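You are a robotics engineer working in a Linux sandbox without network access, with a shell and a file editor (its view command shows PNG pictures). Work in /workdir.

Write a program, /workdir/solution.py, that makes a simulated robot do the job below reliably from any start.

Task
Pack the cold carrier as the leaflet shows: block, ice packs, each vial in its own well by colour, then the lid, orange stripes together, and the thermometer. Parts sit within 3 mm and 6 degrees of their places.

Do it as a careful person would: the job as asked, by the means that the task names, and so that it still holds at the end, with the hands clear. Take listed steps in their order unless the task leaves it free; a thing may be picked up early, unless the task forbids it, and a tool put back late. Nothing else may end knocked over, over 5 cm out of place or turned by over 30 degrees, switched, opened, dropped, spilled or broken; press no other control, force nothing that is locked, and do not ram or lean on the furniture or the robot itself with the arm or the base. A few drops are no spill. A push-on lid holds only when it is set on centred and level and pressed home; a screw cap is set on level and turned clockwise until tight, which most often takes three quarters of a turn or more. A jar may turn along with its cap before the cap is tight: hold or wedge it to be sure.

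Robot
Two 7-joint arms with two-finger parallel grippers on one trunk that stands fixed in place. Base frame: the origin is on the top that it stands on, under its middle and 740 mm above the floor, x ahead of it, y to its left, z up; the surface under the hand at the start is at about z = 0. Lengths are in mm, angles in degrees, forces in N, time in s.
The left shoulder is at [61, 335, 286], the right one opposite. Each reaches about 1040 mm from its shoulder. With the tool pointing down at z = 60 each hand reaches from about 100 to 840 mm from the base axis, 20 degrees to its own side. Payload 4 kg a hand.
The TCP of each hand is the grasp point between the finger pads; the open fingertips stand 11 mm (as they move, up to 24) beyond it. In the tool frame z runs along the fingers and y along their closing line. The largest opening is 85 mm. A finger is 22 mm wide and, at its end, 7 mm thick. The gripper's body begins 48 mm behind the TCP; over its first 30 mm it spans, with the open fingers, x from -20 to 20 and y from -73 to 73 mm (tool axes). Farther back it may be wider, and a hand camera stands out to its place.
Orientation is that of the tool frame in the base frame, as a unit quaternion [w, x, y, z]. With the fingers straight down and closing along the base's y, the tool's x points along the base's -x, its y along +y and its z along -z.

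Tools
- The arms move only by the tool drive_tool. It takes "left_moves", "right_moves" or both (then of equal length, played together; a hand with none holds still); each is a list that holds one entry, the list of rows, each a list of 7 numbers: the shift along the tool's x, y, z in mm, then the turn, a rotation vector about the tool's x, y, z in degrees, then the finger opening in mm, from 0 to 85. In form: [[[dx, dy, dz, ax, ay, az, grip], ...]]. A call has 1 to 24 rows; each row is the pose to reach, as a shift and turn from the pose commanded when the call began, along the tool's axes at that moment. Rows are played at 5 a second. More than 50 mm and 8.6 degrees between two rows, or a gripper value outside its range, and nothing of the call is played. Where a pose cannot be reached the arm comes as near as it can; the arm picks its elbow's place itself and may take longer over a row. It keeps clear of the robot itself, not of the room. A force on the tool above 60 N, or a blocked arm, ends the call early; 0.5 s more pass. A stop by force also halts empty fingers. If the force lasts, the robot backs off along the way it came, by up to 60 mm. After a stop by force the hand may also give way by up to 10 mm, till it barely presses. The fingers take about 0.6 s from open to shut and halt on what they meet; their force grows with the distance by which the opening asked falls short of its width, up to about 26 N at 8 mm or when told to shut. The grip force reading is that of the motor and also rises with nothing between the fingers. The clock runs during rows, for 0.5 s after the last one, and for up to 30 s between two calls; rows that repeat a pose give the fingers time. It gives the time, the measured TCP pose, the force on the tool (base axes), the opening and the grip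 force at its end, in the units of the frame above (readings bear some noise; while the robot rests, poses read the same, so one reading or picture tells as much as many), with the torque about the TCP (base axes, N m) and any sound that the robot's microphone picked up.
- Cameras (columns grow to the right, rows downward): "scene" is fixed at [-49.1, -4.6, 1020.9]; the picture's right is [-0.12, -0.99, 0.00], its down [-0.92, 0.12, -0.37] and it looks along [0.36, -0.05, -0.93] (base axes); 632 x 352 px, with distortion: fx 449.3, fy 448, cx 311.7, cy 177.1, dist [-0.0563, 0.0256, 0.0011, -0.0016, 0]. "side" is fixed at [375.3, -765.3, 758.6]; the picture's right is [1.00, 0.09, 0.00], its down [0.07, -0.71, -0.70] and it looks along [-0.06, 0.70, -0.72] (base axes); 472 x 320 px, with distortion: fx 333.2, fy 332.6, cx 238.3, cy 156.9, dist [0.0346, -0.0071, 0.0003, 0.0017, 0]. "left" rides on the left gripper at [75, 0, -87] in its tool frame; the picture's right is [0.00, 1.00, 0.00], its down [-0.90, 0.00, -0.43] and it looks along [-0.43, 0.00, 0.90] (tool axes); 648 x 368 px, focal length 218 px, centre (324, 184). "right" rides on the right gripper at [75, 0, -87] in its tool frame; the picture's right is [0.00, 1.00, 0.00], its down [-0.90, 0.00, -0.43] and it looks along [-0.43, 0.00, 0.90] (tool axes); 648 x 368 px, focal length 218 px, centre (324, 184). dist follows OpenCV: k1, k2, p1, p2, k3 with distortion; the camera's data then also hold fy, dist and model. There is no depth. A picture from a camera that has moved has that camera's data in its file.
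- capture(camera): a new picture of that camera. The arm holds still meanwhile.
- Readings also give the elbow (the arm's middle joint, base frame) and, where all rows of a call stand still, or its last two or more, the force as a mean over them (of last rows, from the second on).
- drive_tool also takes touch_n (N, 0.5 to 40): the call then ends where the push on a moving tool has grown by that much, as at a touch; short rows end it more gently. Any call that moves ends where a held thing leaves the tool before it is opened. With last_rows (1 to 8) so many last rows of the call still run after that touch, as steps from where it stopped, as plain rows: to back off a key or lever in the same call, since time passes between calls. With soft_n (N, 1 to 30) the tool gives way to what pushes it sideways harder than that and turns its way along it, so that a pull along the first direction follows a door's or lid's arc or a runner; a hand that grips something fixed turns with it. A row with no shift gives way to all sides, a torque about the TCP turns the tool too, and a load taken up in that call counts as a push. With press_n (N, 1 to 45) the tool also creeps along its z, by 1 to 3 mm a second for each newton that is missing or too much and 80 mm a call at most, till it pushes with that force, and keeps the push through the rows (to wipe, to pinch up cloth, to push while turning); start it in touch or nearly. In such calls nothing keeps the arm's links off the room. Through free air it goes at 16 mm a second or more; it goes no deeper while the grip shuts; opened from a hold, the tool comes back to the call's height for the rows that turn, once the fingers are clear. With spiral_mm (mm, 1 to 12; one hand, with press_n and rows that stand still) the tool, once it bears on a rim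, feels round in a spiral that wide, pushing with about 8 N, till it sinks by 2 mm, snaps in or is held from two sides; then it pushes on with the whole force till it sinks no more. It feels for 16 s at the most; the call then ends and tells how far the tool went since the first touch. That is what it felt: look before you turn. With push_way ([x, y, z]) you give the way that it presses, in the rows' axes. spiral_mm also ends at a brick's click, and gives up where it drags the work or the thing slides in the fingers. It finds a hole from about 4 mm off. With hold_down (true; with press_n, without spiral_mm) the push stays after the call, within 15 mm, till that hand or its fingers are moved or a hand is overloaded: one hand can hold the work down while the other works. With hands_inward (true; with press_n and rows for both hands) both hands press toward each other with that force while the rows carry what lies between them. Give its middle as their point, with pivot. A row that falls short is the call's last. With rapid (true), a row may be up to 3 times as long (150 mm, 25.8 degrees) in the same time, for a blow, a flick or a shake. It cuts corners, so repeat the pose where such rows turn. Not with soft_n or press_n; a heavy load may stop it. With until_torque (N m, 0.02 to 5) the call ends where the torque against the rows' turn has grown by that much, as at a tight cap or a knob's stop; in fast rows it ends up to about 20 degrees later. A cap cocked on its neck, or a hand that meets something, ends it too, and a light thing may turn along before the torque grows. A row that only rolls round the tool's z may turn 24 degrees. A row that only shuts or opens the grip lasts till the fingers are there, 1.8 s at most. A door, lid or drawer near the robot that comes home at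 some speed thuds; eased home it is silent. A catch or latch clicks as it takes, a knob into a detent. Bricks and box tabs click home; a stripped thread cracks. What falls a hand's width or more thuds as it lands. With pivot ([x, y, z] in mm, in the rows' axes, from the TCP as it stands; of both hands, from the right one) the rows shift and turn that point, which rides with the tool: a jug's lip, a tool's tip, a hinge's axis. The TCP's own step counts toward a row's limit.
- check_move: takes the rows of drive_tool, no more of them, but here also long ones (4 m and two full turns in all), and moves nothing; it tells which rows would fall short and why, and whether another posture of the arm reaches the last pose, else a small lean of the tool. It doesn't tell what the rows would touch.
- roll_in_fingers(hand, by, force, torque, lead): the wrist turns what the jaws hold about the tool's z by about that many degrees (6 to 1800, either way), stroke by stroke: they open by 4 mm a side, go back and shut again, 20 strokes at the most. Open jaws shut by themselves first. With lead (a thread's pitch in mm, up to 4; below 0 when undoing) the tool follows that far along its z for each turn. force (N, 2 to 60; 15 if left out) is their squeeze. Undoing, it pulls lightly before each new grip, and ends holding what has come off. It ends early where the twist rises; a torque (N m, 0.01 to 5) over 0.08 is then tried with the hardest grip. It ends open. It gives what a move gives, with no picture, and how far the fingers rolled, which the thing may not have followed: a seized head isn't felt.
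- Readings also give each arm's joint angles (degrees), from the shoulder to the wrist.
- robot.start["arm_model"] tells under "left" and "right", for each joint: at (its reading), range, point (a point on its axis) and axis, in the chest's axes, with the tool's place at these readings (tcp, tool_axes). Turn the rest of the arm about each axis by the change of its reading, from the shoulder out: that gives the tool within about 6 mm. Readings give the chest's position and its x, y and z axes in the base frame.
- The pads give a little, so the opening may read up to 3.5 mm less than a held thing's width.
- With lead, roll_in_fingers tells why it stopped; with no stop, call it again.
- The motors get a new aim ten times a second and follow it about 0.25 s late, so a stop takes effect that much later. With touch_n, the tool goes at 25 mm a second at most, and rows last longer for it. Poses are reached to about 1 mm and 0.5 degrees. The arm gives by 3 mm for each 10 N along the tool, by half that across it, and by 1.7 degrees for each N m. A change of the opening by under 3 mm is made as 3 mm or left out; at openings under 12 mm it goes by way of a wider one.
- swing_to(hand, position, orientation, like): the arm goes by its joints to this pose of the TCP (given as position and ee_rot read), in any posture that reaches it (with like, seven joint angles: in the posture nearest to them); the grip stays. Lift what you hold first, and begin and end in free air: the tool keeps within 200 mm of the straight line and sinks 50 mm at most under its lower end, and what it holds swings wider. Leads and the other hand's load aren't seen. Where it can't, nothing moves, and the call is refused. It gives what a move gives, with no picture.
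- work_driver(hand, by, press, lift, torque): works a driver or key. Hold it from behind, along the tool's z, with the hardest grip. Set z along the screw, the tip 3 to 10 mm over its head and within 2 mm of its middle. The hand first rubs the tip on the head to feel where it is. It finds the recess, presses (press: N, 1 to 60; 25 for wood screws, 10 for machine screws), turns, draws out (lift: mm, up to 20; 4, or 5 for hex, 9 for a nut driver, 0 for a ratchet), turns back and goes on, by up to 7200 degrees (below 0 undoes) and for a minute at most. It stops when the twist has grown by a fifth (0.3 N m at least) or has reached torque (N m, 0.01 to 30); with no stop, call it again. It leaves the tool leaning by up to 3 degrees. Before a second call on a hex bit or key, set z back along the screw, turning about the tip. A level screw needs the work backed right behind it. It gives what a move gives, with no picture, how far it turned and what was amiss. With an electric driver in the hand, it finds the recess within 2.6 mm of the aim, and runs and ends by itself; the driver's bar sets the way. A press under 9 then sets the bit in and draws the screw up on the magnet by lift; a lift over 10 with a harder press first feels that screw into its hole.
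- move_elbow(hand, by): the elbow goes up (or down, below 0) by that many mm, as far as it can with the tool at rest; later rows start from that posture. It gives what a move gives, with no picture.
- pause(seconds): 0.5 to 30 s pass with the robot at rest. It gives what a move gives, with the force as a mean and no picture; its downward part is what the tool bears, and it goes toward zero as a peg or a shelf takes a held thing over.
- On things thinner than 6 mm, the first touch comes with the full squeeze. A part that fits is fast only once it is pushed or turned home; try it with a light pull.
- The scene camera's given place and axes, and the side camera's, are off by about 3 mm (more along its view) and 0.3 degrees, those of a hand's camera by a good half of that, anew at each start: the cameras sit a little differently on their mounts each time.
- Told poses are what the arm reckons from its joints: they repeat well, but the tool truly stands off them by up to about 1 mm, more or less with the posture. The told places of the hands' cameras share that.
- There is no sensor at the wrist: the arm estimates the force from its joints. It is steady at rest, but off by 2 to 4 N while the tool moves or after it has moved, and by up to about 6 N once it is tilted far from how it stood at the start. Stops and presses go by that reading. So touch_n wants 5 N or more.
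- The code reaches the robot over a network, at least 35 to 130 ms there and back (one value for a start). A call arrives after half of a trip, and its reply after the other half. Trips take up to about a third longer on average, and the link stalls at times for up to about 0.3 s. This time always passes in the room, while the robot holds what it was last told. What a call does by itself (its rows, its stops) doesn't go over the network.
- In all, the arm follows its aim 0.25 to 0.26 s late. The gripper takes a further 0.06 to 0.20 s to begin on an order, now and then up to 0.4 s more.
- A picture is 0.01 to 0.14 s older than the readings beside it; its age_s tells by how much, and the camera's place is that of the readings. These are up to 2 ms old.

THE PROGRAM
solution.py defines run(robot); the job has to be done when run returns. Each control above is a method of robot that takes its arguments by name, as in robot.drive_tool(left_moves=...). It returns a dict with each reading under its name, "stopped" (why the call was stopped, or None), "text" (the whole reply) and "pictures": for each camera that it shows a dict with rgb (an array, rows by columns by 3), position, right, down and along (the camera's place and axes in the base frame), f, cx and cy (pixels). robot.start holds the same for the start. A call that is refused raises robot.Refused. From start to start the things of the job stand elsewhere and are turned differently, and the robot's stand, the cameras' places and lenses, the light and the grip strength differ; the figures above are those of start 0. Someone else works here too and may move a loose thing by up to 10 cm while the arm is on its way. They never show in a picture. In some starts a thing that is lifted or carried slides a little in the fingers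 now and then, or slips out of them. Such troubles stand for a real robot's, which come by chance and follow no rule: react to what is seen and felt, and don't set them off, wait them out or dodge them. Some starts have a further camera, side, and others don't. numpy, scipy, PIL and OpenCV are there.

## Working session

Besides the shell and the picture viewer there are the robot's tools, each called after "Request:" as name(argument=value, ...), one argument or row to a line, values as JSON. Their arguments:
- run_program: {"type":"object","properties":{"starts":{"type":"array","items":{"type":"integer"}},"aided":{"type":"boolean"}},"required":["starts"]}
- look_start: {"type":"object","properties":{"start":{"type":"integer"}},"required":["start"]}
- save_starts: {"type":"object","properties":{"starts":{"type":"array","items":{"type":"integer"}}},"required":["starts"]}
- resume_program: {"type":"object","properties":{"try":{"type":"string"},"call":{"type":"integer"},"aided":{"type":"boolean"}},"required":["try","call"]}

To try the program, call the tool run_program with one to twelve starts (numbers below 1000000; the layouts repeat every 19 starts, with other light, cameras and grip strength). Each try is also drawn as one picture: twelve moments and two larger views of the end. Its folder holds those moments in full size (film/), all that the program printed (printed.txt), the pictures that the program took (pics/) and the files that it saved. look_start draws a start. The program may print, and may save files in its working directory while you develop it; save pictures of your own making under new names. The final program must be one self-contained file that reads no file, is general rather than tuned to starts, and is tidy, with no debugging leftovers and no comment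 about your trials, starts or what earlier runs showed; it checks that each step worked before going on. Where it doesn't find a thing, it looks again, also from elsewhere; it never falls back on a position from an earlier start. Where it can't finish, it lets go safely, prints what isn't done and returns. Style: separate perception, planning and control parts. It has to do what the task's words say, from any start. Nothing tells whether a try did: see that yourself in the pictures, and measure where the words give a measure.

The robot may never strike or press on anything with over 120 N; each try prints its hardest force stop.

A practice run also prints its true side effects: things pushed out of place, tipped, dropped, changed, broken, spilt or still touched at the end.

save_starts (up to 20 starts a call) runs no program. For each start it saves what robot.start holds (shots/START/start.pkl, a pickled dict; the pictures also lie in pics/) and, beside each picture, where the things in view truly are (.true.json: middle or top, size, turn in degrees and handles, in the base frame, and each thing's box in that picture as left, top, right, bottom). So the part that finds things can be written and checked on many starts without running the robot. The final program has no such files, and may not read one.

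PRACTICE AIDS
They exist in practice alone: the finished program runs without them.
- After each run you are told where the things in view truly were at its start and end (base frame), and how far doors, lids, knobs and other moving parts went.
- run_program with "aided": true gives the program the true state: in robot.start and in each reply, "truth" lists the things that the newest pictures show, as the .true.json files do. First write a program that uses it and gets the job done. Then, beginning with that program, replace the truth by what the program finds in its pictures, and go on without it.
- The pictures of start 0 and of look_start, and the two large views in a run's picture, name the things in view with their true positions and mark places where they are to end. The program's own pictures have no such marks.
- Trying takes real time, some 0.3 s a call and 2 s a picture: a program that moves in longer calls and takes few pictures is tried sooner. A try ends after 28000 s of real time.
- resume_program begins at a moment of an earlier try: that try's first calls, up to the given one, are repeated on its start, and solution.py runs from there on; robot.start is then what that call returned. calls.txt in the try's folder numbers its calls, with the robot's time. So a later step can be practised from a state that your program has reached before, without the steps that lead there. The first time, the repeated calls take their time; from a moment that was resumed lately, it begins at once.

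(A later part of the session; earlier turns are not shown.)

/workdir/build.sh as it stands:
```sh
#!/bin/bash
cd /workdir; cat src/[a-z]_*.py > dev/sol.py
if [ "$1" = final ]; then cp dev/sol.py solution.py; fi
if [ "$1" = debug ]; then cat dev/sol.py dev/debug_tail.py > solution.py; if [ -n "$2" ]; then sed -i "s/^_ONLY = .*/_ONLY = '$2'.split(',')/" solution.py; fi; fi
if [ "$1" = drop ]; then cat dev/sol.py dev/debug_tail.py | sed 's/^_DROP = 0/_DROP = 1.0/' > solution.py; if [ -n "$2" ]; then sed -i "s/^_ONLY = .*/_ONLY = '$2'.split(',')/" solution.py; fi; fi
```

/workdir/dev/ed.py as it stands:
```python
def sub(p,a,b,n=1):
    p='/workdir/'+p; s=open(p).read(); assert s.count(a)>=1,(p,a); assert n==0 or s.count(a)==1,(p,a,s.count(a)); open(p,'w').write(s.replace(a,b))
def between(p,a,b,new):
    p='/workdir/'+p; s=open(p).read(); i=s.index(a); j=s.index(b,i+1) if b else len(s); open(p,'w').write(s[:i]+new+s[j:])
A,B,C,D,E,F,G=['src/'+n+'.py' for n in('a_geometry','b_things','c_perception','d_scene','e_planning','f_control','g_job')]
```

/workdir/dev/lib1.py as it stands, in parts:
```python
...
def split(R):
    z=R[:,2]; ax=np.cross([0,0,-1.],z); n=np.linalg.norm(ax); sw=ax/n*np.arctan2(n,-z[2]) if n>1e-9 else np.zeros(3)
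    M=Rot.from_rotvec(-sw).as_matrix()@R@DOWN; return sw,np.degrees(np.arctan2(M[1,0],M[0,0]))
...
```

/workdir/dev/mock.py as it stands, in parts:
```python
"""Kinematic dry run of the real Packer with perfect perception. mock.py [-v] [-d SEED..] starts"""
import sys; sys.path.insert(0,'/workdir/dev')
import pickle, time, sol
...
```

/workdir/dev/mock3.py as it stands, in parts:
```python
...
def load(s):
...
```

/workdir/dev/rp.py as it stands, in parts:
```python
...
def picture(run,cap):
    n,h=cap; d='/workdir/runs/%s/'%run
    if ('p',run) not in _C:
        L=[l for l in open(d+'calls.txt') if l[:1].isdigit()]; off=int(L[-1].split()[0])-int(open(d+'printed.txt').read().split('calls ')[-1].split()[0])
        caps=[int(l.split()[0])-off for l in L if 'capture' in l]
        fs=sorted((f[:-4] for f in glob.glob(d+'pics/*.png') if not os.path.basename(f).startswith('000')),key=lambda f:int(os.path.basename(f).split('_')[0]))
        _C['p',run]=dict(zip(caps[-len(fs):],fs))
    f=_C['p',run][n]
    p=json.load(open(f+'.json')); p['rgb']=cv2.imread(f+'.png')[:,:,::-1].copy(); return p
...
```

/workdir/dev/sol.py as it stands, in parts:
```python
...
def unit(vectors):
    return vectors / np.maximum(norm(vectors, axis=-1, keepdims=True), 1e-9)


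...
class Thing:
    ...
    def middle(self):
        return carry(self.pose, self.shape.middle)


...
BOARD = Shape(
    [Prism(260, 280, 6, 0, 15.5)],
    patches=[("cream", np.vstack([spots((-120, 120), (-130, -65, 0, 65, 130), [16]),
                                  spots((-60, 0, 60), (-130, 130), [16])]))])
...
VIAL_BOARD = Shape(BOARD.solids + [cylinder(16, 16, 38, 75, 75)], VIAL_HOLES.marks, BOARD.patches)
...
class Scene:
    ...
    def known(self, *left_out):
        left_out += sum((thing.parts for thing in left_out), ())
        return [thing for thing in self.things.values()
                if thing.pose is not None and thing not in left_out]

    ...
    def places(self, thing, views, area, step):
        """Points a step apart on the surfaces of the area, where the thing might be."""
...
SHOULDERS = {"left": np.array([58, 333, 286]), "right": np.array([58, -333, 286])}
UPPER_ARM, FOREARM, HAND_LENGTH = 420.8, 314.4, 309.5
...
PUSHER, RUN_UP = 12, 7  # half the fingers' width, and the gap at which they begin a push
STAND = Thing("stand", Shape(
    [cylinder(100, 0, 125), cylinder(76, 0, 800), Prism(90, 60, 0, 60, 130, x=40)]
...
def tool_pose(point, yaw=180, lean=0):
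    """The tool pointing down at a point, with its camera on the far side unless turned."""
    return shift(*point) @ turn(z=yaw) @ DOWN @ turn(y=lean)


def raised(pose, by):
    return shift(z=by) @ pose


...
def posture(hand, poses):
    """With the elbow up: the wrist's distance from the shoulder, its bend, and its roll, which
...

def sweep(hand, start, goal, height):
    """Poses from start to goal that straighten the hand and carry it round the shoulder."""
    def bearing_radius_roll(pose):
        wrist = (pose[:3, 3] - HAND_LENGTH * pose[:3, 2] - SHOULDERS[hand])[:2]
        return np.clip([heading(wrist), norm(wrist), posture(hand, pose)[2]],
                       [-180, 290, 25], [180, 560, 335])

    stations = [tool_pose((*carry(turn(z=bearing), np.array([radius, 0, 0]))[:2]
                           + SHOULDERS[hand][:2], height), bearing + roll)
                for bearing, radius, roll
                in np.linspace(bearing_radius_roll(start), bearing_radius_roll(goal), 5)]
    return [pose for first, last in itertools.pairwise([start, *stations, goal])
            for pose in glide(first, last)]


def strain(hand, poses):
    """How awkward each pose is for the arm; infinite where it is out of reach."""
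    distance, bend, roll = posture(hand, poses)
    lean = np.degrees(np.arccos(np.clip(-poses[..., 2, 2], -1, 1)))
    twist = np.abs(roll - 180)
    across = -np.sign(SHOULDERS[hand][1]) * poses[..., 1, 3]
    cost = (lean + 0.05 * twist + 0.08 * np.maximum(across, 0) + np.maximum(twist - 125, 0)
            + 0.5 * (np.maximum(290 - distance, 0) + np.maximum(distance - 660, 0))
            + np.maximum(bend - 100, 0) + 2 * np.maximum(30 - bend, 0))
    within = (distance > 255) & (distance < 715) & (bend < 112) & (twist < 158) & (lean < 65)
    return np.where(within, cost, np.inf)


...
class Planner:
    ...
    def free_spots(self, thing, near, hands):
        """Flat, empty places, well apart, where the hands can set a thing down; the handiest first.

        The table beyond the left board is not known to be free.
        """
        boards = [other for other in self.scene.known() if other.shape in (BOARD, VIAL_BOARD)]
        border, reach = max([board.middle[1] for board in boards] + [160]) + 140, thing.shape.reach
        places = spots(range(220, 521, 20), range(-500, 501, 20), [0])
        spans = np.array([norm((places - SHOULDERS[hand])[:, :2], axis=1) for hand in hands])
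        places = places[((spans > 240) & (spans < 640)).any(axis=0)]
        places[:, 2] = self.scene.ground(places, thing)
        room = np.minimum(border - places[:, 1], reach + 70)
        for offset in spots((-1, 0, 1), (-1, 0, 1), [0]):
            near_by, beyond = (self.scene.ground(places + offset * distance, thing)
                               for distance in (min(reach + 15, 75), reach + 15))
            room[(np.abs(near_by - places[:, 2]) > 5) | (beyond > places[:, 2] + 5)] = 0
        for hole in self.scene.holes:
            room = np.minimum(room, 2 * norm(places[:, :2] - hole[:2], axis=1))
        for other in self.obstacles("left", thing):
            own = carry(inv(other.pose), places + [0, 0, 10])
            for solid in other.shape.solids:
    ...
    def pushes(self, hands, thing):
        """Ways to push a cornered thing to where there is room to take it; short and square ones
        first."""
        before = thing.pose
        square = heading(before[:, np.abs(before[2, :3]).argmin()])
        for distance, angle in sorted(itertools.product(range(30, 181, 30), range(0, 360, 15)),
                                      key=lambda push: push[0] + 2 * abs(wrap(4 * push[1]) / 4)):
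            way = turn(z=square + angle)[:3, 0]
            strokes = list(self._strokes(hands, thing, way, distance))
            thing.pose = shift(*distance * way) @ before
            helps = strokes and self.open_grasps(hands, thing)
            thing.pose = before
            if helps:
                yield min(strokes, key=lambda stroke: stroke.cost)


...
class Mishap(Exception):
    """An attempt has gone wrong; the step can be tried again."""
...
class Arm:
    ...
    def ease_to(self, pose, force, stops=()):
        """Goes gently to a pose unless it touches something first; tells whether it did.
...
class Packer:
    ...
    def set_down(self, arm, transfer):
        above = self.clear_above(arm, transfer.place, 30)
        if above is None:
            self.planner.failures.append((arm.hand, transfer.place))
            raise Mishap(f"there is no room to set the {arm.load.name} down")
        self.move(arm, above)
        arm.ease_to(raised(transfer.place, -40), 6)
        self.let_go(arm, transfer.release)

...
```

View /workdir/view/table.png

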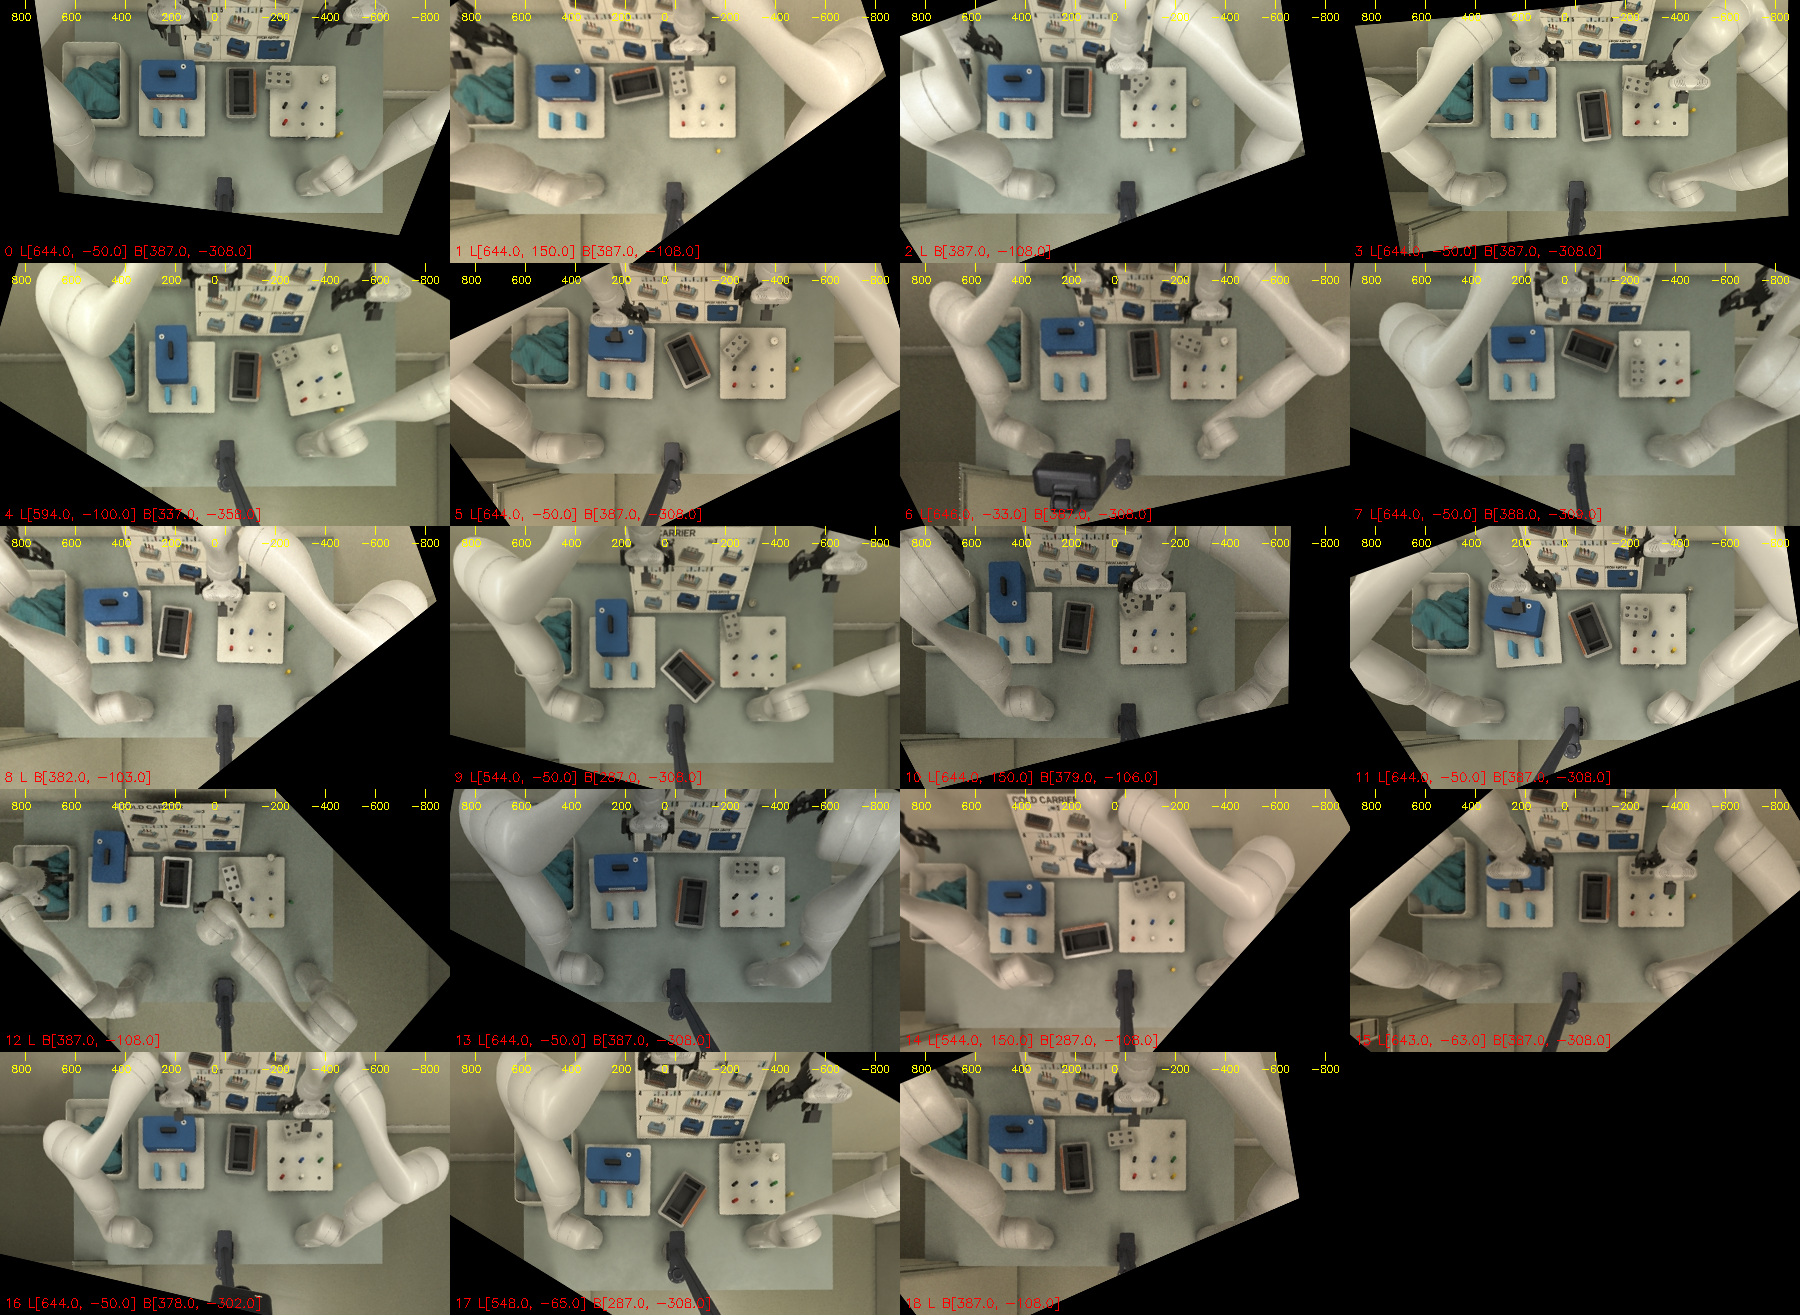

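```bash
cd /workdir; export OMP_NUM_THREADS=1 OPENBLAS_NUM_THREADS=1; cat > dev/e1.py <<'E'
from ed import *
sub(E,'''        The table beyond the left board is not known to be free.
        """
        boards = [other for other in self.scene.known() if other.shape in (BOARD, VIAL_BOARD)]
        border, reach = max([board.middle[1] for board in boards] + [160]) + 140, thing.shape.reach
''','''        Beyond the left board the table is not known to be free; beyond the right one it soon ends.
        """
        boards = [other.middle[1] for other in self.scene.known()
                  if other.shape in (BOARD, VIAL_BOARD)]
        left, right, reach = max(*boards, 160, 0) + 140, min(*boards, -100, 0) - 250, thing.shape.reach
''')
sub(E,'''max(*boards, 160, 0) + 140, min(*boards, -100, 0) - 250, thing.shape.reach
''','''max(boards + [160]) + 140, min(boards + [-100]) - 250
''')
sub(E,'''        left, right, reach = max''','''        left, right = max''')
sub(E,'''        room = np.minimum(border - places[:, 1], reach + 70)
''','''        reach = thing.shape.reach
        room = np.minimum(np.minimum(left - places[:, 1], places[:, 1] - right), reach + 70)
''')
sub(G,'''        arm.ease_to(raised(transfer.place, -40), 6)
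''','''        if not arm.ease_to(raised(transfer.place, -40), 6):
            self.scene.holes.append((transfer.place @ arm.load.pose)[:3, 3])
            raise Mishap(f"there is no ground under the {arm.load.name}")
''')
sub('dev/rp.py','''off=int(L[-1].split()[0])-int(open(d+'printed.txt').read().split('calls ')[-1].split()[0])
        caps=[int(l.split()[0])-off for l in L if 'capture' in l]
''','''ref=[int(l.split()[0][1:]) for l in open(d+'log.txt') if 'REFUSED' in l]
        N=int(open(d+'printed.txt').read().split('calls ')[-1].split()[0]); mine=[i for i in range(1,N+1) if i not in ref]
        caps=[i for i,l in zip(mine[::-1],L[::-1]) if 'capture' in l][::-1]
''')
E
cd dev; python3 e1.py; cd ..; ./build.sh; cd dev; python3 t2.py
```

```text
19 [476.9 265.7  30.4] 17.609038626139156 open 0 push True
   0 30 0 [545. 257.  51.] [  0.2   3.4 -31.5 -19.  -25.4] [('leaflet', np.float64(-31.5))]
   0 30 180 [545. 257.  51.] [ inf  3.4  3.6 -1.  -1. ] []
   0 30 90 [545. 257.  51.] [ 9.2  1.2  6.6 -1.  -1. ] []
   0 30 -90 [545. 257.  51.] [ 8.8  1.2  6.6 -1.  -1. ] []
   0 60 0 [545. 257.  51.] [  0.2   3.4 -31.5 -18.1 -25.4] [('leaflet', np.float64(-31.5))]
   0 60 180 [545. 257.  51.] [ inf  3.4  3.6 -1.  -1. ] []
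   0 60 90 [545. 257.  51.] [ 9.2  1.2  6.6 -1.  -1. ] []
   0 60 -90 [545. 257.  51.] [ 8.8  1.2  6.6 -1.  -1. ] []
   180 30 0 [409. 274.  51.] [ inf  3.7 15.1 -4.2 -1. ] []
   180 30 180 [409. 274.  51.] [ 9.6  3.7 15.1 -4.2 -1. ] []
   180 30 90 [409. 274.  51.] [18.1 -0.2 13.8 -4.2 -1. ] []
   180 30 -90 [409. 274.  51.] [18.6 -0.2 13.8 -4.2 -1. ] []
   180 60 0 [409. 274.  51.] [  inf   3.7  15.  -28.7  -1. ] []
   180 60 180 [409. 274.  51.] [  9.1   3.7  15.  -28.7  -1. ] []
   180 60 90 [409. 274.  51.] [ 17.6  -0.2  13.8 -28.7  -1. ] []
   180 60 -90 [409. 274.  51.] [ 18.1  -0.2  13.8 -28.7  -1. ] []
20 [478.2 266.1  29.9] 17.67728483434867 open 0 push False
   0 30 0 [546. 258.  51.] [  0.2   3.5 -32.9 -18.2 -26.8] [('leaflet', np.float64(-32.9))]
   0 30 180 [546. 258.  51.] [ inf  3.5  2.1 -0.4 -0.4] [('leaflet', np.float64(2.1))]
   0 30 90 [546. 258.  51.] [ 9.2  1.2  5.1 -0.4 -0.4] []
   0 30 -90 [546. 258.  51.] [ 8.8  1.2  5.1 -0.4 -0.4] []
   0 60 0 [546. 258.  51.] [  0.2   3.5 -32.9 -18.2 -26.8] [('leaflet', np.float64(-32.9))]
   0 60 180 [546. 258.  51.] [ inf  3.5  2.1 -0.8 -0.4] [('leaflet', np.float64(2.1))]
   0 60 90 [546. 258.  51.] [ 9.2  1.2  5.1 -0.8 -0.4] []
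   0 60 -90 [546. 258.  51.] [ 8.8  1.2  5.1 -0.8 -0.4] []
   180 30 0 [410. 275.  51.] [ inf  3.7 14.6 -5.2 -0.4] []
   180 30 180 [410. 275.  51.] [ 9.3  3.7 14.6 -5.2 -0.4] []
   180 30 90 [410. 275.  51.] [17.9 -0.2 13.2 -5.2 -0.4] []
   180 30 -90 [410. 275.  51.] [18.3 -0.2 13.2 -5.2 -0.4] []
   180 60 0 [410. 275.  51.] [  inf   3.7  14.6 -29.2  -0.4] []
   180 60 180 [410. 275.  51.] [  9.    3.7  14.6 -29.2  -0.4] []
   180 60 90 [410. 275.  51.] [ 17.6  -0.2  13.2 -29.2  -0.4] []
   180 60 -90 [410. 275.  51.] [ 18.   -0.2  13.2 -29.2  -0.4] []
21 [477.9 266.2  30. ] 18.283774579112205 open 0 push False
   0 30 0 [410. 275.  51.] [ inf  3.8 14.7 -4.9 -0.3] []
   0 30 180 [410. 275.  51.] [ 9.5  3.8 14.7 -4.9 -0.3] []
   0 30 90 [410. 275.  51.] [18.  -0.4 13.3 -4.9 -0.3] []
   0 30 -90 [410. 275.  51.] [18.5 -0.4 13.3 -4.9 -0.3] []
   0 60 0 [410. 275.  51.] [  inf   3.8  14.7 -29.1  -0.3] []
   0 60 180 [410. 275.  51.] [  9.1   3.8  14.7 -29.1  -0.3] []
   0 60 90 [410. 275.  51.] [ 17.6  -0.4  13.3 -29.1  -0.3] []
   0 60 -90 [410. 275.  51.] [ 18.1  -0.4  13.3 -29.1  -0.3] []
   180 30 0 [546. 258.  51.] [  0.2   3.5 -32.7 -20.3 -26.7] [('leaflet', np.float64(-32.7))]
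   180 30 180 [546. 258.  51.] [ inf  3.5  2.3 -0.3 -0.3] [('leaflet', np.float64(2.3))]
   180 30 90 [546. 258.  51.] [ 9.2  1.2  5.3 -0.3 -0.3] []
   180 30 -90 [546. 258.  51.] [ 8.8  1.2  5.3 -0.3 -0.3] []
   180 60 0 [546. 258.  51.] [  0.2   3.5 -32.7 -19.3 -26.7] [('leaflet', np.float64(-32.7))]
   180 60 180 [546. 258.  51.] [ inf  3.5  2.3 -1.3 -0.3] [('leaflet', np.float64(2.3))]
   180 60 90 [546. 258.  51.] [ 9.2  1.2  5.3 -1.3 -0.3] []
   180 60 -90 [546. 258.  51.] [ 8.8  1.2  5.3 -1.3 -0.3] []
```

```bash
cd /workdir; export OMP_NUM_THREADS=1 OPENBLAS_NUM_THREADS=1; sed -n 40,125p dev/mock.py | cut -c1-200; grep -n "posture(" src/*.py dev/mock*.py | cut -c1-150
```

```text
        if g<-2.0: note('hand hits %.1f'%g,desc(end))
        s._pose=s.aim=end
        if s.held and s.order>0:
            n,rel=s.held; s.held=None; W.true.things[n].pose=end@rel
        if not s.held:
            s._w=min(s.order,85)
            if s.order==0:
                n,tr=W.tr; t=W.true.things[n]
                if t.pose is not None and norm(t.middle-carry(end@inv(tr.grasp.approach),t.shape.middle))<3: s.held=(n,inv(tr.grasp.pose)); s._w=tr.grasp.width
                if s.held: W.true.things[s.held[0]].pose=None; W.since=0; W.last=end[:3,3]
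        elif W.drop(s): s.held=None; s._w=0
        if s.load and abs(s.width-s.span)>5: raise Mishap('the %s has slipped'%s.load.name)
        return not s.reading['stopped']
    def take_picture(s): W.pics+=1; return None,s._pose@CAMERA_MOUNT,s._pose
    def look(s): W.pics+=1; return FakeView(s._pose@CAMERA_MOUNT),s._pose
def find(self,thing,views,area,hints=()):
    T=W.true.things.get(thing.name,W.true.things['base'])
    if T.pose is None or not any(v.sees(T.middle) for v in views): return False
    m=T.middle
    if not(area and area[0]<=m[0]<=area[1] and area[2]<=m[1]<=area[3]) and not any(norm(carry(h,T.shape.middle)-m)<5 for h in hints): return False
    thing.pose=T.pose.copy(); thing.doubtful=False; thing.confirmed=True; thing.turn_known=thing.shape is THERMOMETER and tilt(T.pose)<60; return True
Scene.find=find; Scene.review=lambda *a:None; Scene.refine_block=lambda *a:None
sol.measure_load=lambda load,*a:load.pose; sol.read_dial=lambda *a:None; sol.Arm=MockArm
def survey(self):
    for h in SURVEY:
        a=self.use(h); self.straighten(a)
        for p in SURVEY[h]: self.move(a,tool_pose((*p,300)))
    for n,t in W.true.things.items():
        if t.pose is None: continue
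        s=self.scene.things[n]; s.pose=t.pose.copy(); s.shape=t.shape; s.turn_known=False
    self.scene.holes=list(W.true.holes)
Packer.first_survey=survey
_pick=Packer.pick
def pick(self,arm,thing,tr):
    W.tr=thing.name,tr
    if tr.cost>60: W.odd.append('%s %s c%d %s>%s'%(thing.name,arm.hand[0],tr.cost,desc(tr.pick),desc(tr.place)))
    say('pick',thing.name,arm.hand,'c%d'%tr.cost,desc(tr.pick),desc(tr.place)); _pick(self,arm,thing,tr)
Packer.pick=pick
def random_pose(name,near,rng,reach,tilts=None):
    T=W.true.things[name]; keep=T.pose; T.pose=None
    for _ in range(300):
        xy=near[:2]+rng.uniform(-reach,reach,2)
        if norm(xy-near[:2])>reach or xy[0]<90: continue
        if tilts is None: p=shift(*(xy-near[:2]),0)@keep
        else: p=shift(*xy,0)@turn(z=rng.uniform(0,360))@stances(T.shape,[tilts[rng.integers(len(tilts))]],50)[0]
        p=raised(p,-rest_z(name,p)); skin=carry(p,T.shape.skin); g=W.true.ground(skin,T)
        if np.ptp(g)>0 or g.max()>20: continue
        gap=min(min(so.distance(carry(inv(o.pose),skin)).min() for so in o.shape.solids if so is not BOARD.solids[0]) for o in W.true.known()+[STAND] if o.shape is not BOARD)
        if gap>2: T.pose=keep; return p
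    T.pose=keep; return None
FALL={BLOCK:[(0,0),(0,0),(90,0),(180,0)],ICE_PACK:[(0,90),(0,90),(90,0)],LID:[(0,0)],THERMOMETER:[(90,0),(180,0)]}
def trial(s,seed):
    W.true=load_scene(s); W.notes=[]; W.odd=[]; W.calls=W.rows=W.pics=W.swings=0; W.since=0
    rng=np.random.default_rng(seed*100+s); victims=list(rng.choice(list(STEPS),2,replace=False)) if seed else []
    def drop(a):
        W.since+=1; n=a.held[0]
        if n in victims and W.since>=1 and a._pose[2,3]>120:
            T=W.true.things[n]; p=random_pose(n,a._pose[:3,3]*[1,1,0]+(a._pose[:3,3]-W.last)*-(1 if rng.uniform()<.7 else rng.uniform(0,1)),rng,80,FALL.get(T.shape,[(90,0)]))
            if p is not None:
                victims.remove(n); T.pose=p; W.odd.append('DROP %s at %s t%d'%(n,T.middle.round(),tilt(p))); say(W.odd[-1]); return True
        W.last=a._pose[:3,3]
    W.drop=drop; W.last=np.zeros(3)
    P=Packer(None); out=[]; sol.print=lambda *a:(out.append(a[0]),say(a[0])); t=time.time()
    try: P.pack(); res='ok'
    except (Mishap,Unfinished) as e: res='**FAIL %s'%e
    P.leave()
    if res=='ok' and not all(W.true.is_seated(n) for n in STEPS): res='**NOT SEATED'
    print(s,s%19,'seed',seed,res,'calls',W.calls,'rows',W.rows,'pics',W.pics,'swings',W.swings-2,'%.0fs'%(time.time()-t))
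    for l in ([o for o in W.odd if 'DROP' in o][-1:]+W.odd[-2:] if res!='ok' else [])+[o for o in out if 'slipped' not in o][:2]+W.notes[:1]: print('      ',l)
    sys.stdout.flush()
if __name__=='__main__':
    a=sys.argv[1:]; VERB='-v' in a; a=[x for x in a if x!='-v']
    for seed in eval(a[0]):
        for s in eval(a[1]): trial(s,seed)
src/e_planning.py:48:def posture(hand, poses):
src/e_planning.py:66:        return np.clip([heading(wrist), norm(wrist), posture(hand, pose)[2]],
src/e_planning.py:79:    distance, bend, roll = posture(hand, poses)
src/e_planning.py:92:    distance, bend, roll = posture(hand, np.array(path))
src/e_planning.py:300:            if (can_pass(hand, [higher]) and 12 < posture(hand, higher)[2] < 348
src/e_planning.py:315:                if moved is not None and abs(posture(hand, moved)[2] - posture(hand, pose)[2]) < 90:
src/e_planning.py:370:            now, then, last = (posture(hand, at)[2] for at in (tools[hand], picks[hand], places))
```

```bash
cd /workdir; export OMP_NUM_THREADS=1 OPENBLAS_NUM_THREADS=1; mkdir -p /tmp/old; cp dev/*.py /tmp/old/; sed -i "s#sys.path.insert(0,'/workdir/dev')#sys.path.insert(0,'/tmp/old')#" /tmp/old/mock.py /tmp/old/p1.py; cat > dev/e1.py <<'E'
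from ed import *
between(E,'def posture(hand, poses):','def sweep(','''def posture(hand, poses):
    """With the elbow up: the wrist's distance from the shoulder, its bend, which is negative if
    it is backward, and its roll, which has its limits at 0 and 360."""
    span = poses[..., :3, 3] - HAND_LENGTH * poses[..., :3, 2] - SHOULDERS[hand]
    distance, outward = norm(span, axis=-1, keepdims=True), unit(span)
    along = (UPPER_ARM ** 2 - FOREARM ** 2 + distance ** 2) / (2 * distance)
    upward = unit([0, 0, 1] - outward * outward[..., 2:])
    elbow = along * outward + np.sqrt(np.maximum(UPPER_ARM ** 2 - along ** 2, 0)) * upward
    forearm = unit(elbow - span)
    outer = unit(np.cross(np.cross(outward, upward), -forearm))
    x, y, z = np.moveaxis(np.einsum("...ij,...i->...j", poses[..., :3, :3], forearm), -1, 0)
    bend, roll = np.degrees([np.arccos(np.clip(-z, -1, 1)), np.arctan2(y, x)])
    backward = np.sum(poses[..., :3, 2] * outer, axis=-1) > 0.4 * np.hypot(x, y)
    return distance[..., 0], np.where(backward, -bend, bend), roll % 360


''')
sub(E,'2 * np.maximum(30 - bend, 0))','2 * np.clip(30 - bend, 0, 35))')
sub(E,'''itertools.product(range(30, 181, 30), range(0, 360, 15)),
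                                      key=''','''itertools.product(PUSH_LENGTHS, range(0, 360, 15)),
                                      key=''')
sub(E,'''STAND = Thing(''','''PUSH_LENGTHS = (18, 30, 45, 60, 90, 120, 150, 180)
STAND = Thing(''')
E
cd dev; python3 e1.py; cd ..; ./build.sh; cd dev; python3 - <<'E'
from sol import *
for p in (tool_pose((400,-333,50)), tool_pose((402,-38,43),45,35), tool_pose((402,-38,43),45,-35),tool_pose((402,-38,43),135,35), tool_pose((424,189,120),77,50),tool_pose((424,189,120),77,-50)):
    print(np.round(posture('right',p)), np.round(p[:3,2],2), strain('right',p))
E
(timeout 560 python3 /tmp/old/mock.py "[0]" "range(59,78)" -v > /tmp/a.txt 2>&1 & timeout 560 python3 mock.py "[0]" "range(59,78)" -v > /tmp/b.txt 2>&1; wait); diff <(sed 's/ [0-9]*s$//' /tmp/a.txt) <(sed 's/ [0-9]*s$//' /tmp/b.txt) | cut -c1-160; grep -c " ok " /tmp/a.txt /tmp/b.txt
```

```text
[350.  24. 180.] [ 0.  0. -1.] 12.588696331148512
[630.  90.   3.] [-0.41 -0.41 -0.82] inf
[277. -33. 180.] [ 0.41  0.41 -0.82] 111.66901491089988
[474.  52.  38.] [ 0.41 -0.41 -0.82] 58.91858316816426
[863. 139.  25.] [-0.17 -0.75 -0.64] inf
[428. -30. 149.] [ 0.17  0.75 -0.64] 136.65381675827905
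25,28c25,28
<     pick thermometer right c273 (529,-508,26 l44 y11) (381,138,41 l45 y-44)
<     pick thermometer right c131 (355,164,43 l35 y135) (389,-30,135 l55 y156)
<     pick thermometer right c19 (376,-24,136 l0 y-113) (376,-24,136 l0 y111)
< 60 3 seed 0 ok calls 226 rows 1582 pics 83 swings 0
---
>     pick thermometer right c265 (544,-495,26 l45 y-108) (378,141,41 l45 y135)
>     pick thermometer right c121 (404,115,44 l34 y-45) (370,-11,135 l54 y-68)
>     pick thermometer right c23 (376,-24,136 l0 y-68) (376,-24,136 l0 y111)
> 60 3 seed 0 ok calls 225 rows 1535 pics 83 swings 0
189,192c189,192
<     pick thermometer right c293 (569,-441,25 l34 y111) (382,137,39 l55 y-45)
<     pick thermometer right c129 (355,164,46 l34 y135) (463,-47,136 l55 y130)
<     pick thermometer right c18 (453,-36,137 l0 y160) (453,-36,137 l0 y-79)
< 73 16 seed 0 ok calls 225 rows 1576 pics 83 swings 0
---
>     pick thermometer right c296 (557,-440,24 l44 y36) (378,141,42 l45 y135)
>     pick thermometer right c121 (404,115,46 l35 y-44) (444,-25,136 l54 y-49)
>     pick thermometer right c11 (453,-36,137 l0 y-139) (453,-36,137 l0 y-109)
> 73 16 seed 0 ok calls 227 rows 1594 pics 83 swings 0
215,216c215,216
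<     pick thermometer right c298 (598,-162,26 l44 y60) (500,-298,26 l45 y90)
<     pick thermometer right c143 (500,-334,30 l34 y-90) (274,137,135 l55 y94)
---
>     pick thermometer right c299 (598,-162,26 l44 y60) (500,-298,26 l45 y90)
>     pick thermometer right c144 (500,-334,30 l34 y-90) (258,150,135 l54 y4)
/tmp/a.txt:19
/tmp/b.txt:19
```

```bash
cd /workdir; export OMP_NUM_THREADS=1 OPENBLAS_NUM_THREADS=1; cd dev; (timeout 400 python3 mock.py "[1]" "range(59,68)" > /tmp/a.txt 2>&1 & timeout 400 python3 mock.py "[2]" "range(68,78)" > /tmp/b.txt 2>&1; wait); cat /tmp/a.txt /tmp/b.txt | cut -c1-170; cd ..; ./build.sh drop
```

```text
59 2 seed 1 ok calls 265 rows 1893 pics 107 swings 0 47s
60 3 seed 1 ok calls 290 rows 2117 pics 111 swings 0 36s
61 4 seed 1 ok calls 251 rows 1777 pics 103 swings 0 49s
62 5 seed 1 ok calls 248 rows 1693 pics 103 swings 0 46s
63 6 seed 1 ok calls 266 rows 1884 pics 108 swings 0 74s
64 7 seed 1 ok calls 287 rows 2064 pics 119 swings 0 17s
65 8 seed 1 ok calls 276 rows 1911 pics 119 swings 0 27s
66 9 seed 1 ok calls 271 rows 2047 pics 109 swings 0 24s
67 10 seed 1 ok calls 288 rows 2090 pics 111 swings 0 70s
68 11 seed 2 ok calls 276 rows 2004 pics 109 swings 0 47s
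69 12 seed 2 ok calls 245 rows 1706 pics 102 swings 0 9s
70 13 seed 2 ok calls 256 rows 1808 pics 96 swings 0 88s
71 14 seed 2 ok calls 259 rows 1836 pics 113 swings 0 11s
72 15 seed 2 ok calls 267 rows 1910 pics 115 swings 0 14s
73 16 seed 2 ok calls 294 rows 2220 pics 121 swings 0 36s
74 17 seed 2 ok calls 285 rows 2047 pics 119 swings 0 32s
75 18 seed 2 ok calls 307 rows 2268 pics 125 swings 0 56s
76 0 seed 2 ok calls 238 rows 1654 pics 101 swings 0 7s
77 1 seed 2 ok calls 258 rows 1792 pics 113 swings 0 7s
```

Request:
run_program(
  starts=[316,317,318,319],
  aided=true,
)

```text
start 316: the program ran to its end; ended at 992 s after 724 calls; force stops 0; side effects: none; picture: runs/049_start316/film.png
truly, at the start (base frame, mm): cold carrier base middle [428.0, 188.0, 26.0], turned 177.0 degrees; cold block middle [443.0, -26.0, 37.0], turned 15.0 degrees; cold carrier lid middle [526.0, 439.0, 63.0], turned -3.0 degrees; frozen vial middle [362.0, -33.0, 29.0], turned -90.0 degrees; frozen vial middle [362.0, -108.0, 29.0], turned -90.0 degrees; frozen vial middle [350.0, -260.0, 25.0], turned 141.0 degrees; frozen vial middle [297.0, -33.0, 29.0], turned -90.0 degrees; frozen vial middle [297.0, -108.0, 29.0], turned -90.0 degrees; frozen vial middle [297.0, -183.0, 29.0], turned -90.0 degrees; ice pack middle [307.0, 458.0, 37.0], turned -90.0 degrees; ice pack middle [307.0, 358.0, 37.0], turned -90.0 degrees; dial thermometer middle [530.0, -194.0, 19.0], turned -53.0 degrees; vial board middle [387.0, -108.0, 19.0], turned -90.0 degrees; ice pack board middle [387.0, 408.0, 8.0], turned -90.0 degrees; cold carrier leaflet middle [644.0, 150.0, 133.0], turned -90.0 degrees; teal t-shirt middle [404.0, 680.0, 49.0], its own corners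 (two of the hem, then the upper outer ends) [[413.0, 587.0, 10.0], [385.0, 690.0, 7.0], [534.0, 599.0, 17.0], [344.0, 612.0, 6.0]], the middle of its top edge [436.0, 789.0, 10.0], 12% lying open
truly, at the end (base frame, mm): cold carrier base middle [428.0, 188.0, 26.0], turned 177.0 degrees; cold block middle [428.0, 188.0, 45.0], turned -3.0 degrees; cold carrier lid middle [429.0, 187.0, 89.0], turned 177.0 degrees; frozen vial middle [428.0, 202.0, 65.0], turned 50.0 degrees; frozen vial middle [395.0, 204.0, 65.0], turned -54.0 degrees; frozen vial middle [462.0, 172.0, 65.0], turned -180.0 degrees; frozen vial middle [427.0, 173.0, 65.0], turned -57.0 degrees; frozen vial middle [394.0, 176.0, 65.0], turned -59.0 degrees; frozen vial middle [462.0, 199.0, 65.0], turned -81.0 degrees; ice pack middle [496.0, 184.0, 49.0], turned 177.0 degrees; ice pack middle [361.0, 192.0, 49.0], turned 177.0 degrees; dial thermometer middle [371.0, 156.0, 102.0], turned 176.0 degrees; teal t-shirt middle [404.0, 680.0, 49.0], its own corners (two of the hem, then the upper outer ends) [[413.0, 587.0, 10.0], [385.0, 690.0, 7.0], [534.0, 599.0, 17.0], [344.0, 612.0, 6.0]], the middle of its top edge [436.0, 789.0, 10.0], 12% lying open; laundry basket middle [427.0, 688.0, 43.0], turned 0.0 degrees; ice pack board middle [387.0, 408.0, 8.0], turned -90.0 degrees
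Trying again: the block has slipped.
Trying again: the fingers met something on the way to the block.
Trying again: the first ice pack has slipped.
Trying again: the second ice pack has slipped.
Trying again: the black vial has slipped.
Trying again: the blue vial has slipped.
Trying again: the lid has slipped.
Trying again: the thermometer has slipped.
The carrier is packed.
calls 724 time 992.2 cpu 240

start 317: the program ran to its end; ended at 1029 s after 752 calls; force stops 0; side effects: none; picture: runs/049_start317/film.png
truly, at the start (base frame, mm): cold carrier base middle [335.0, -64.0, 26.0], turned 174.0 degrees; cold block middle [462.0, -268.0, 37.0], turned -90.0 degrees; cold carrier lid middle [441.0, 210.0, 63.0], turned -88.0 degrees; frozen vial middle [362.0, -233.0, 29.0], turned -90.0 degrees; frozen vial middle [362.0, -308.0, 29.0], turned -90.0 degrees; frozen vial middle [356.0, -471.0, 25.0], turned 39.0 degrees; frozen vial middle [297.0, -233.0, 29.0], turned -90.0 degrees; frozen vial middle [297.0, -308.0, 29.0], turned -90.0 degrees; frozen vial middle [177.0, -431.0, 25.0], turned 128.0 degrees; ice pack middle [299.0, 255.0, 37.0], turned -88.0 degrees; ice pack middle [303.0, 155.0, 37.0], turned -88.0 degrees; dial thermometer middle [462.0, -383.0, 28.0], turned -90.0 degrees; ice pack board middle [381.0, 208.0, 8.0], turned -88.0 degrees; cold carrier leaflet middle [644.0, -50.0, 133.0], turned -90.0 degrees; vial board middle [387.0, -308.0, 19.0], turned -90.0 degrees
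truly, at the end (base frame, mm): cold carrier base middle [335.0, -64.0, 26.0], turned 174.0 degrees; cold block middle [336.0, -64.0, 45.0], turned -6.0 degrees; cold carrier lid middle [336.0, -65.0, 89.0], turned 174.0 degrees; frozen vial middle [337.0, -50.0, 65.0], turned -46.0 degrees; frozen vial middle [304.0, -46.0, 65.0], turned -130.0 degrees; frozen vial middle [368.0, -81.0, 65.0], turned 88.0 degrees; frozen vial middle [334.0, -77.0, 65.0], turned -101.0 degrees; frozen vial middle [301.0, -74.0, 65.0], turned -89.0 degrees; frozen vial middle [371.0, -53.0, 65.0], turned -140.0 degrees; ice pack middle [268.0, -58.0, 49.0], turned 174.0 degrees; ice pack middle [404.0, -71.0, 49.0], turned -6.0 degrees; dial thermometer middle [277.0, -93.0, 102.0], turned 174.0 degrees; teal t-shirt middle [404.0, 480.0, 49.0], its own corners (two of the hem, then the upper outer ends) [[413.0, 387.0, 10.0], [385.0, 490.0, 7.0], [534.0, 399.0, 17.0], [344.0, 412.0, 6.0]], the middle of its top edge [436.0, 589.0, 10.0], 12% lying open; laundry basket middle [427.0, 488.0, 43.0], turned 0.0 degrees; vial board middle [387.0, -308.0, 19.0], turned -90.0 degrees
Trying again: the block has slipped.
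Trying again: the first ice pack has slipped.
Trying again: the first ice pack has slipped.
Trying again: the second ice pack has slipped.
Trying again: the green vial has slipped.
Trying again: the white vial has slipped.
Trying again: the blue vial has slipped.
Trying again: the lid has slipped.
Trying again: the thermometer has slipped.
The carrier is packed.
calls 752 time 1028.7 cpu 260

start 318: the program ran to its end; ended at 1238 s after 835 calls; force stops 0; side effects: none; picture: runs/049_start318/film.png
truly, at the start (base frame, mm): cold carrier base middle [189.0, 149.0, 26.0], turned 99.0 degrees; cold block middle [397.0, -82.0, 37.0], turned -76.0 degrees; cold carrier lid middle [347.0, 408.0, 63.0], turned -90.0 degrees; frozen vial middle [262.0, -33.0, 29.0], turned -90.0 degrees; frozen vial middle [262.0, -108.0, 29.0], turned -90.0 degrees; frozen vial middle [262.0, -183.0, 29.0], turned -90.0 degrees; frozen vial middle [197.0, -33.0, 29.0], turned -90.0 degrees; frozen vial middle [197.0, -108.0, 29.0], turned -90.0 degrees; frozen vial middle [76.0, -186.0, 25.0], turned 153.0 degrees; ice pack middle [207.0, 458.0, 37.0], turned -90.0 degrees; ice pack middle [207.0, 358.0, 37.0], turned -90.0 degrees; dial thermometer middle [362.0, -183.0, 28.0], turned -90.0 degrees; cold carrier leaflet middle [544.0, 150.0, 133.0], turned -90.0 degrees; vial board middle [287.0, -108.0, 19.0], turned -90.0 degrees; teal t-shirt middle [304.0, 680.0, 49.0], its own corners (two of the hem, then the upper outer ends) [[313.0, 587.0, 10.0], [285.0, 690.0, 7.0], [434.0, 599.0, 17.0], [244.0, 612.0, 6.0]], the middle of its top edge [336.0, 789.0, 10.0], 12% lying open; laundry basket middle [327.0, 688.0, 43.0], turned 0.0 degrees
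truly, at the end (base frame, mm): cold carrier base middle [188.0, 149.0, 26.0], turned 99.0 degrees; cold block middle [187.0, 150.0, 45.0], turned -81.0 degrees; cold carrier lid middle [187.0, 150.0, 89.0], turned 99.0 degrees; frozen vial middle [202.0, 152.0, 65.0], turned -179.0 degrees; frozen vial middle [196.0, 186.0, 65.0], turned -57.0 degrees; frozen vial middle [179.0, 113.0, 65.0], turned -68.0 degrees; frozen vial middle [174.0, 147.0, 65.0], turned 60.0 degrees; frozen vial middle [169.0, 181.0, 65.0], turned -78.0 degrees; frozen vial middle [207.0, 119.0, 65.0], turned -150.0 degrees; ice pack middle [198.0, 82.0, 49.0], turned 99.0 degrees; ice pack middle [178.0, 217.0, 49.0], turned -81.0 degrees; dial thermometer middle [145.0, 200.0, 102.0], turned 100.0 degrees; teal t-shirt middle [304.0, 680.0, 49.0], its own corners (two of the hem, then the upper outer ends) [[313.0, 587.0, 10.0], [285.0, 690.0, 7.0], [434.0, 599.0, 17.0], [244.0, 612.0, 6.0]], the middle of its top edge [336.0, 789.0, 10.0], 12% lying open; laundry basket middle [327.0, 688.0, 43.0], turned 0.0 degrees; ice pack board middle [287.0, 408.0, 8.0], turned -90.0 degrees
Trying again: the block has slipped.
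Trying again: the first ice pack has slipped.
Trying again: the second ice pack has slipped.
Trying again: the green vial has slipped.
Trying again: the red vial has slipped.
Trying again: the yellow vial has slipped.
Trying again: the black vial has slipped.
Trying again: the lid has slipped.
Trying again: the thermometer has slipped.
Trying again: there is no place to look from.
The carrier is packed.
calls 835 time 1237.9 cpu 310

start 319: the program ran to its end; ended at 1829 s after 1302 calls; force stops 0; side effects: none; picture: runs/049_start319/film.png
truly, at the start (base frame, mm): cold carrier base middle [359.0, -86.0, 26.0], turned -2.0 degrees; cold block middle [462.0, -268.0, 37.0], turned -90.0 degrees; cold carrier lid middle [447.0, 208.0, 63.0], turned -90.0 degrees; frozen vial middle [362.0, -233.0, 29.0], turned -90.0 degrees; frozen vial middle [362.0, -308.0, 29.0], turned -90.0 degrees; frozen vial middle [362.0, -383.0, 29.0], turned -90.0 degrees; frozen vial middle [297.0, -233.0, 29.0], turned -90.0 degrees; frozen vial middle [297.0, -308.0, 29.0], turned -90.0 degrees; frozen vial middle [362.0, -467.0, 25.0], turned 2.0 degrees; ice pack middle [307.0, 258.0, 37.0], turned -90.0 degrees; ice pack middle [307.0, 158.0, 37.0], turned -90.0 degrees; dial thermometer middle [462.0, -383.0, 28.0], turned -90.0 degrees; cold carrier leaflet middle [643.0, -63.0, 133.0], turned -89.0 degrees; vial board middle [387.0, -308.0, 19.0], turned -90.0 degrees; ice pack board middle [387.0, 208.0, 8.0], turned -90.0 degrees
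truly, at the end (base frame, mm): cold carrier base middle [359.0, -86.0, 26.0], turned -2.0 degrees; cold block middle [360.0, -87.0, 45.0], turned -2.0 degrees; cold carrier lid middle [447.0, 208.0, 63.0], turned -90.0 degrees; frozen vial middle [360.0, -100.0, 65.0], turned 79.0 degrees; frozen vial middle [362.0, -87.0, 73.0], turned -109.0 degrees; frozen vial middle [326.0, -71.0, 65.0], turned -72.0 degrees; frozen vial middle [360.0, -73.0, 65.0], turned -7.0 degrees; frozen vial middle [394.0, -74.0, 65.0], turned -25.0 degrees; frozen vial middle [326.0, -100.0, 65.0], turned 88.0 degrees; ice pack middle [427.0, -89.0, 49.0], turned 178.0 degrees; ice pack middle [291.0, -84.0, 49.0], turned 178.0 degrees; dial thermometer middle [462.0, -383.0, 28.0], turned -90.0 degrees; teal t-shirt middle [404.0, 480.0, 49.0], its own corners (two of the hem, then the upper outer ends) [[413.0, 387.0, 10.0], [385.0, 490.0, 7.0], [534.0, 399.0, 17.0], [344.0, 412.0, 6.0]], the middle of its top edge [436.0, 589.0, 10.0], 12% lying open; laundry basket middle [427.0, 488.0, 43.0], turned 0.0 degrees; vial board middle [387.0, -308.0, 19.0], turned -90.0 degrees
Trying again: the block has slipped.
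Trying again: the first ice pack has slipped.
Trying again: the second ice pack has slipped.
Trying again: the green vial has slipped.
Trying again: the red vial has slipped.
Trying again: the white vial has slipped.
Trying again: the white vial can't be put in the way it is held.
Trying again: the black vial has slipped.
Trying again: the blue vial has slipped.
Trying again: the blue vial can't be taken where it seems to be.
Trying again: the blue vial can't be taken where it seems to be.
Trying again: the blue vial has been overlooked.
Trying again: the blue vial can't be taken where it seems to be.
Trying again: the blue vial is not where it was.
Trying again: the blue vial has been overlooked.
Trying again: the blue vial can't be taken where it seems to be.
Trying again: the blue vial has been overlooked.
Trying again: the blue vial can't be taken where it seems to be.
Trying again: the blue vial is not where it was.
Trying again: the blue vial has been overlooked.
Stopped: the blue vial won't go in. Not done: blue vial, lid, thermometer.
calls 1302 time 1829.1 cpu 621
```

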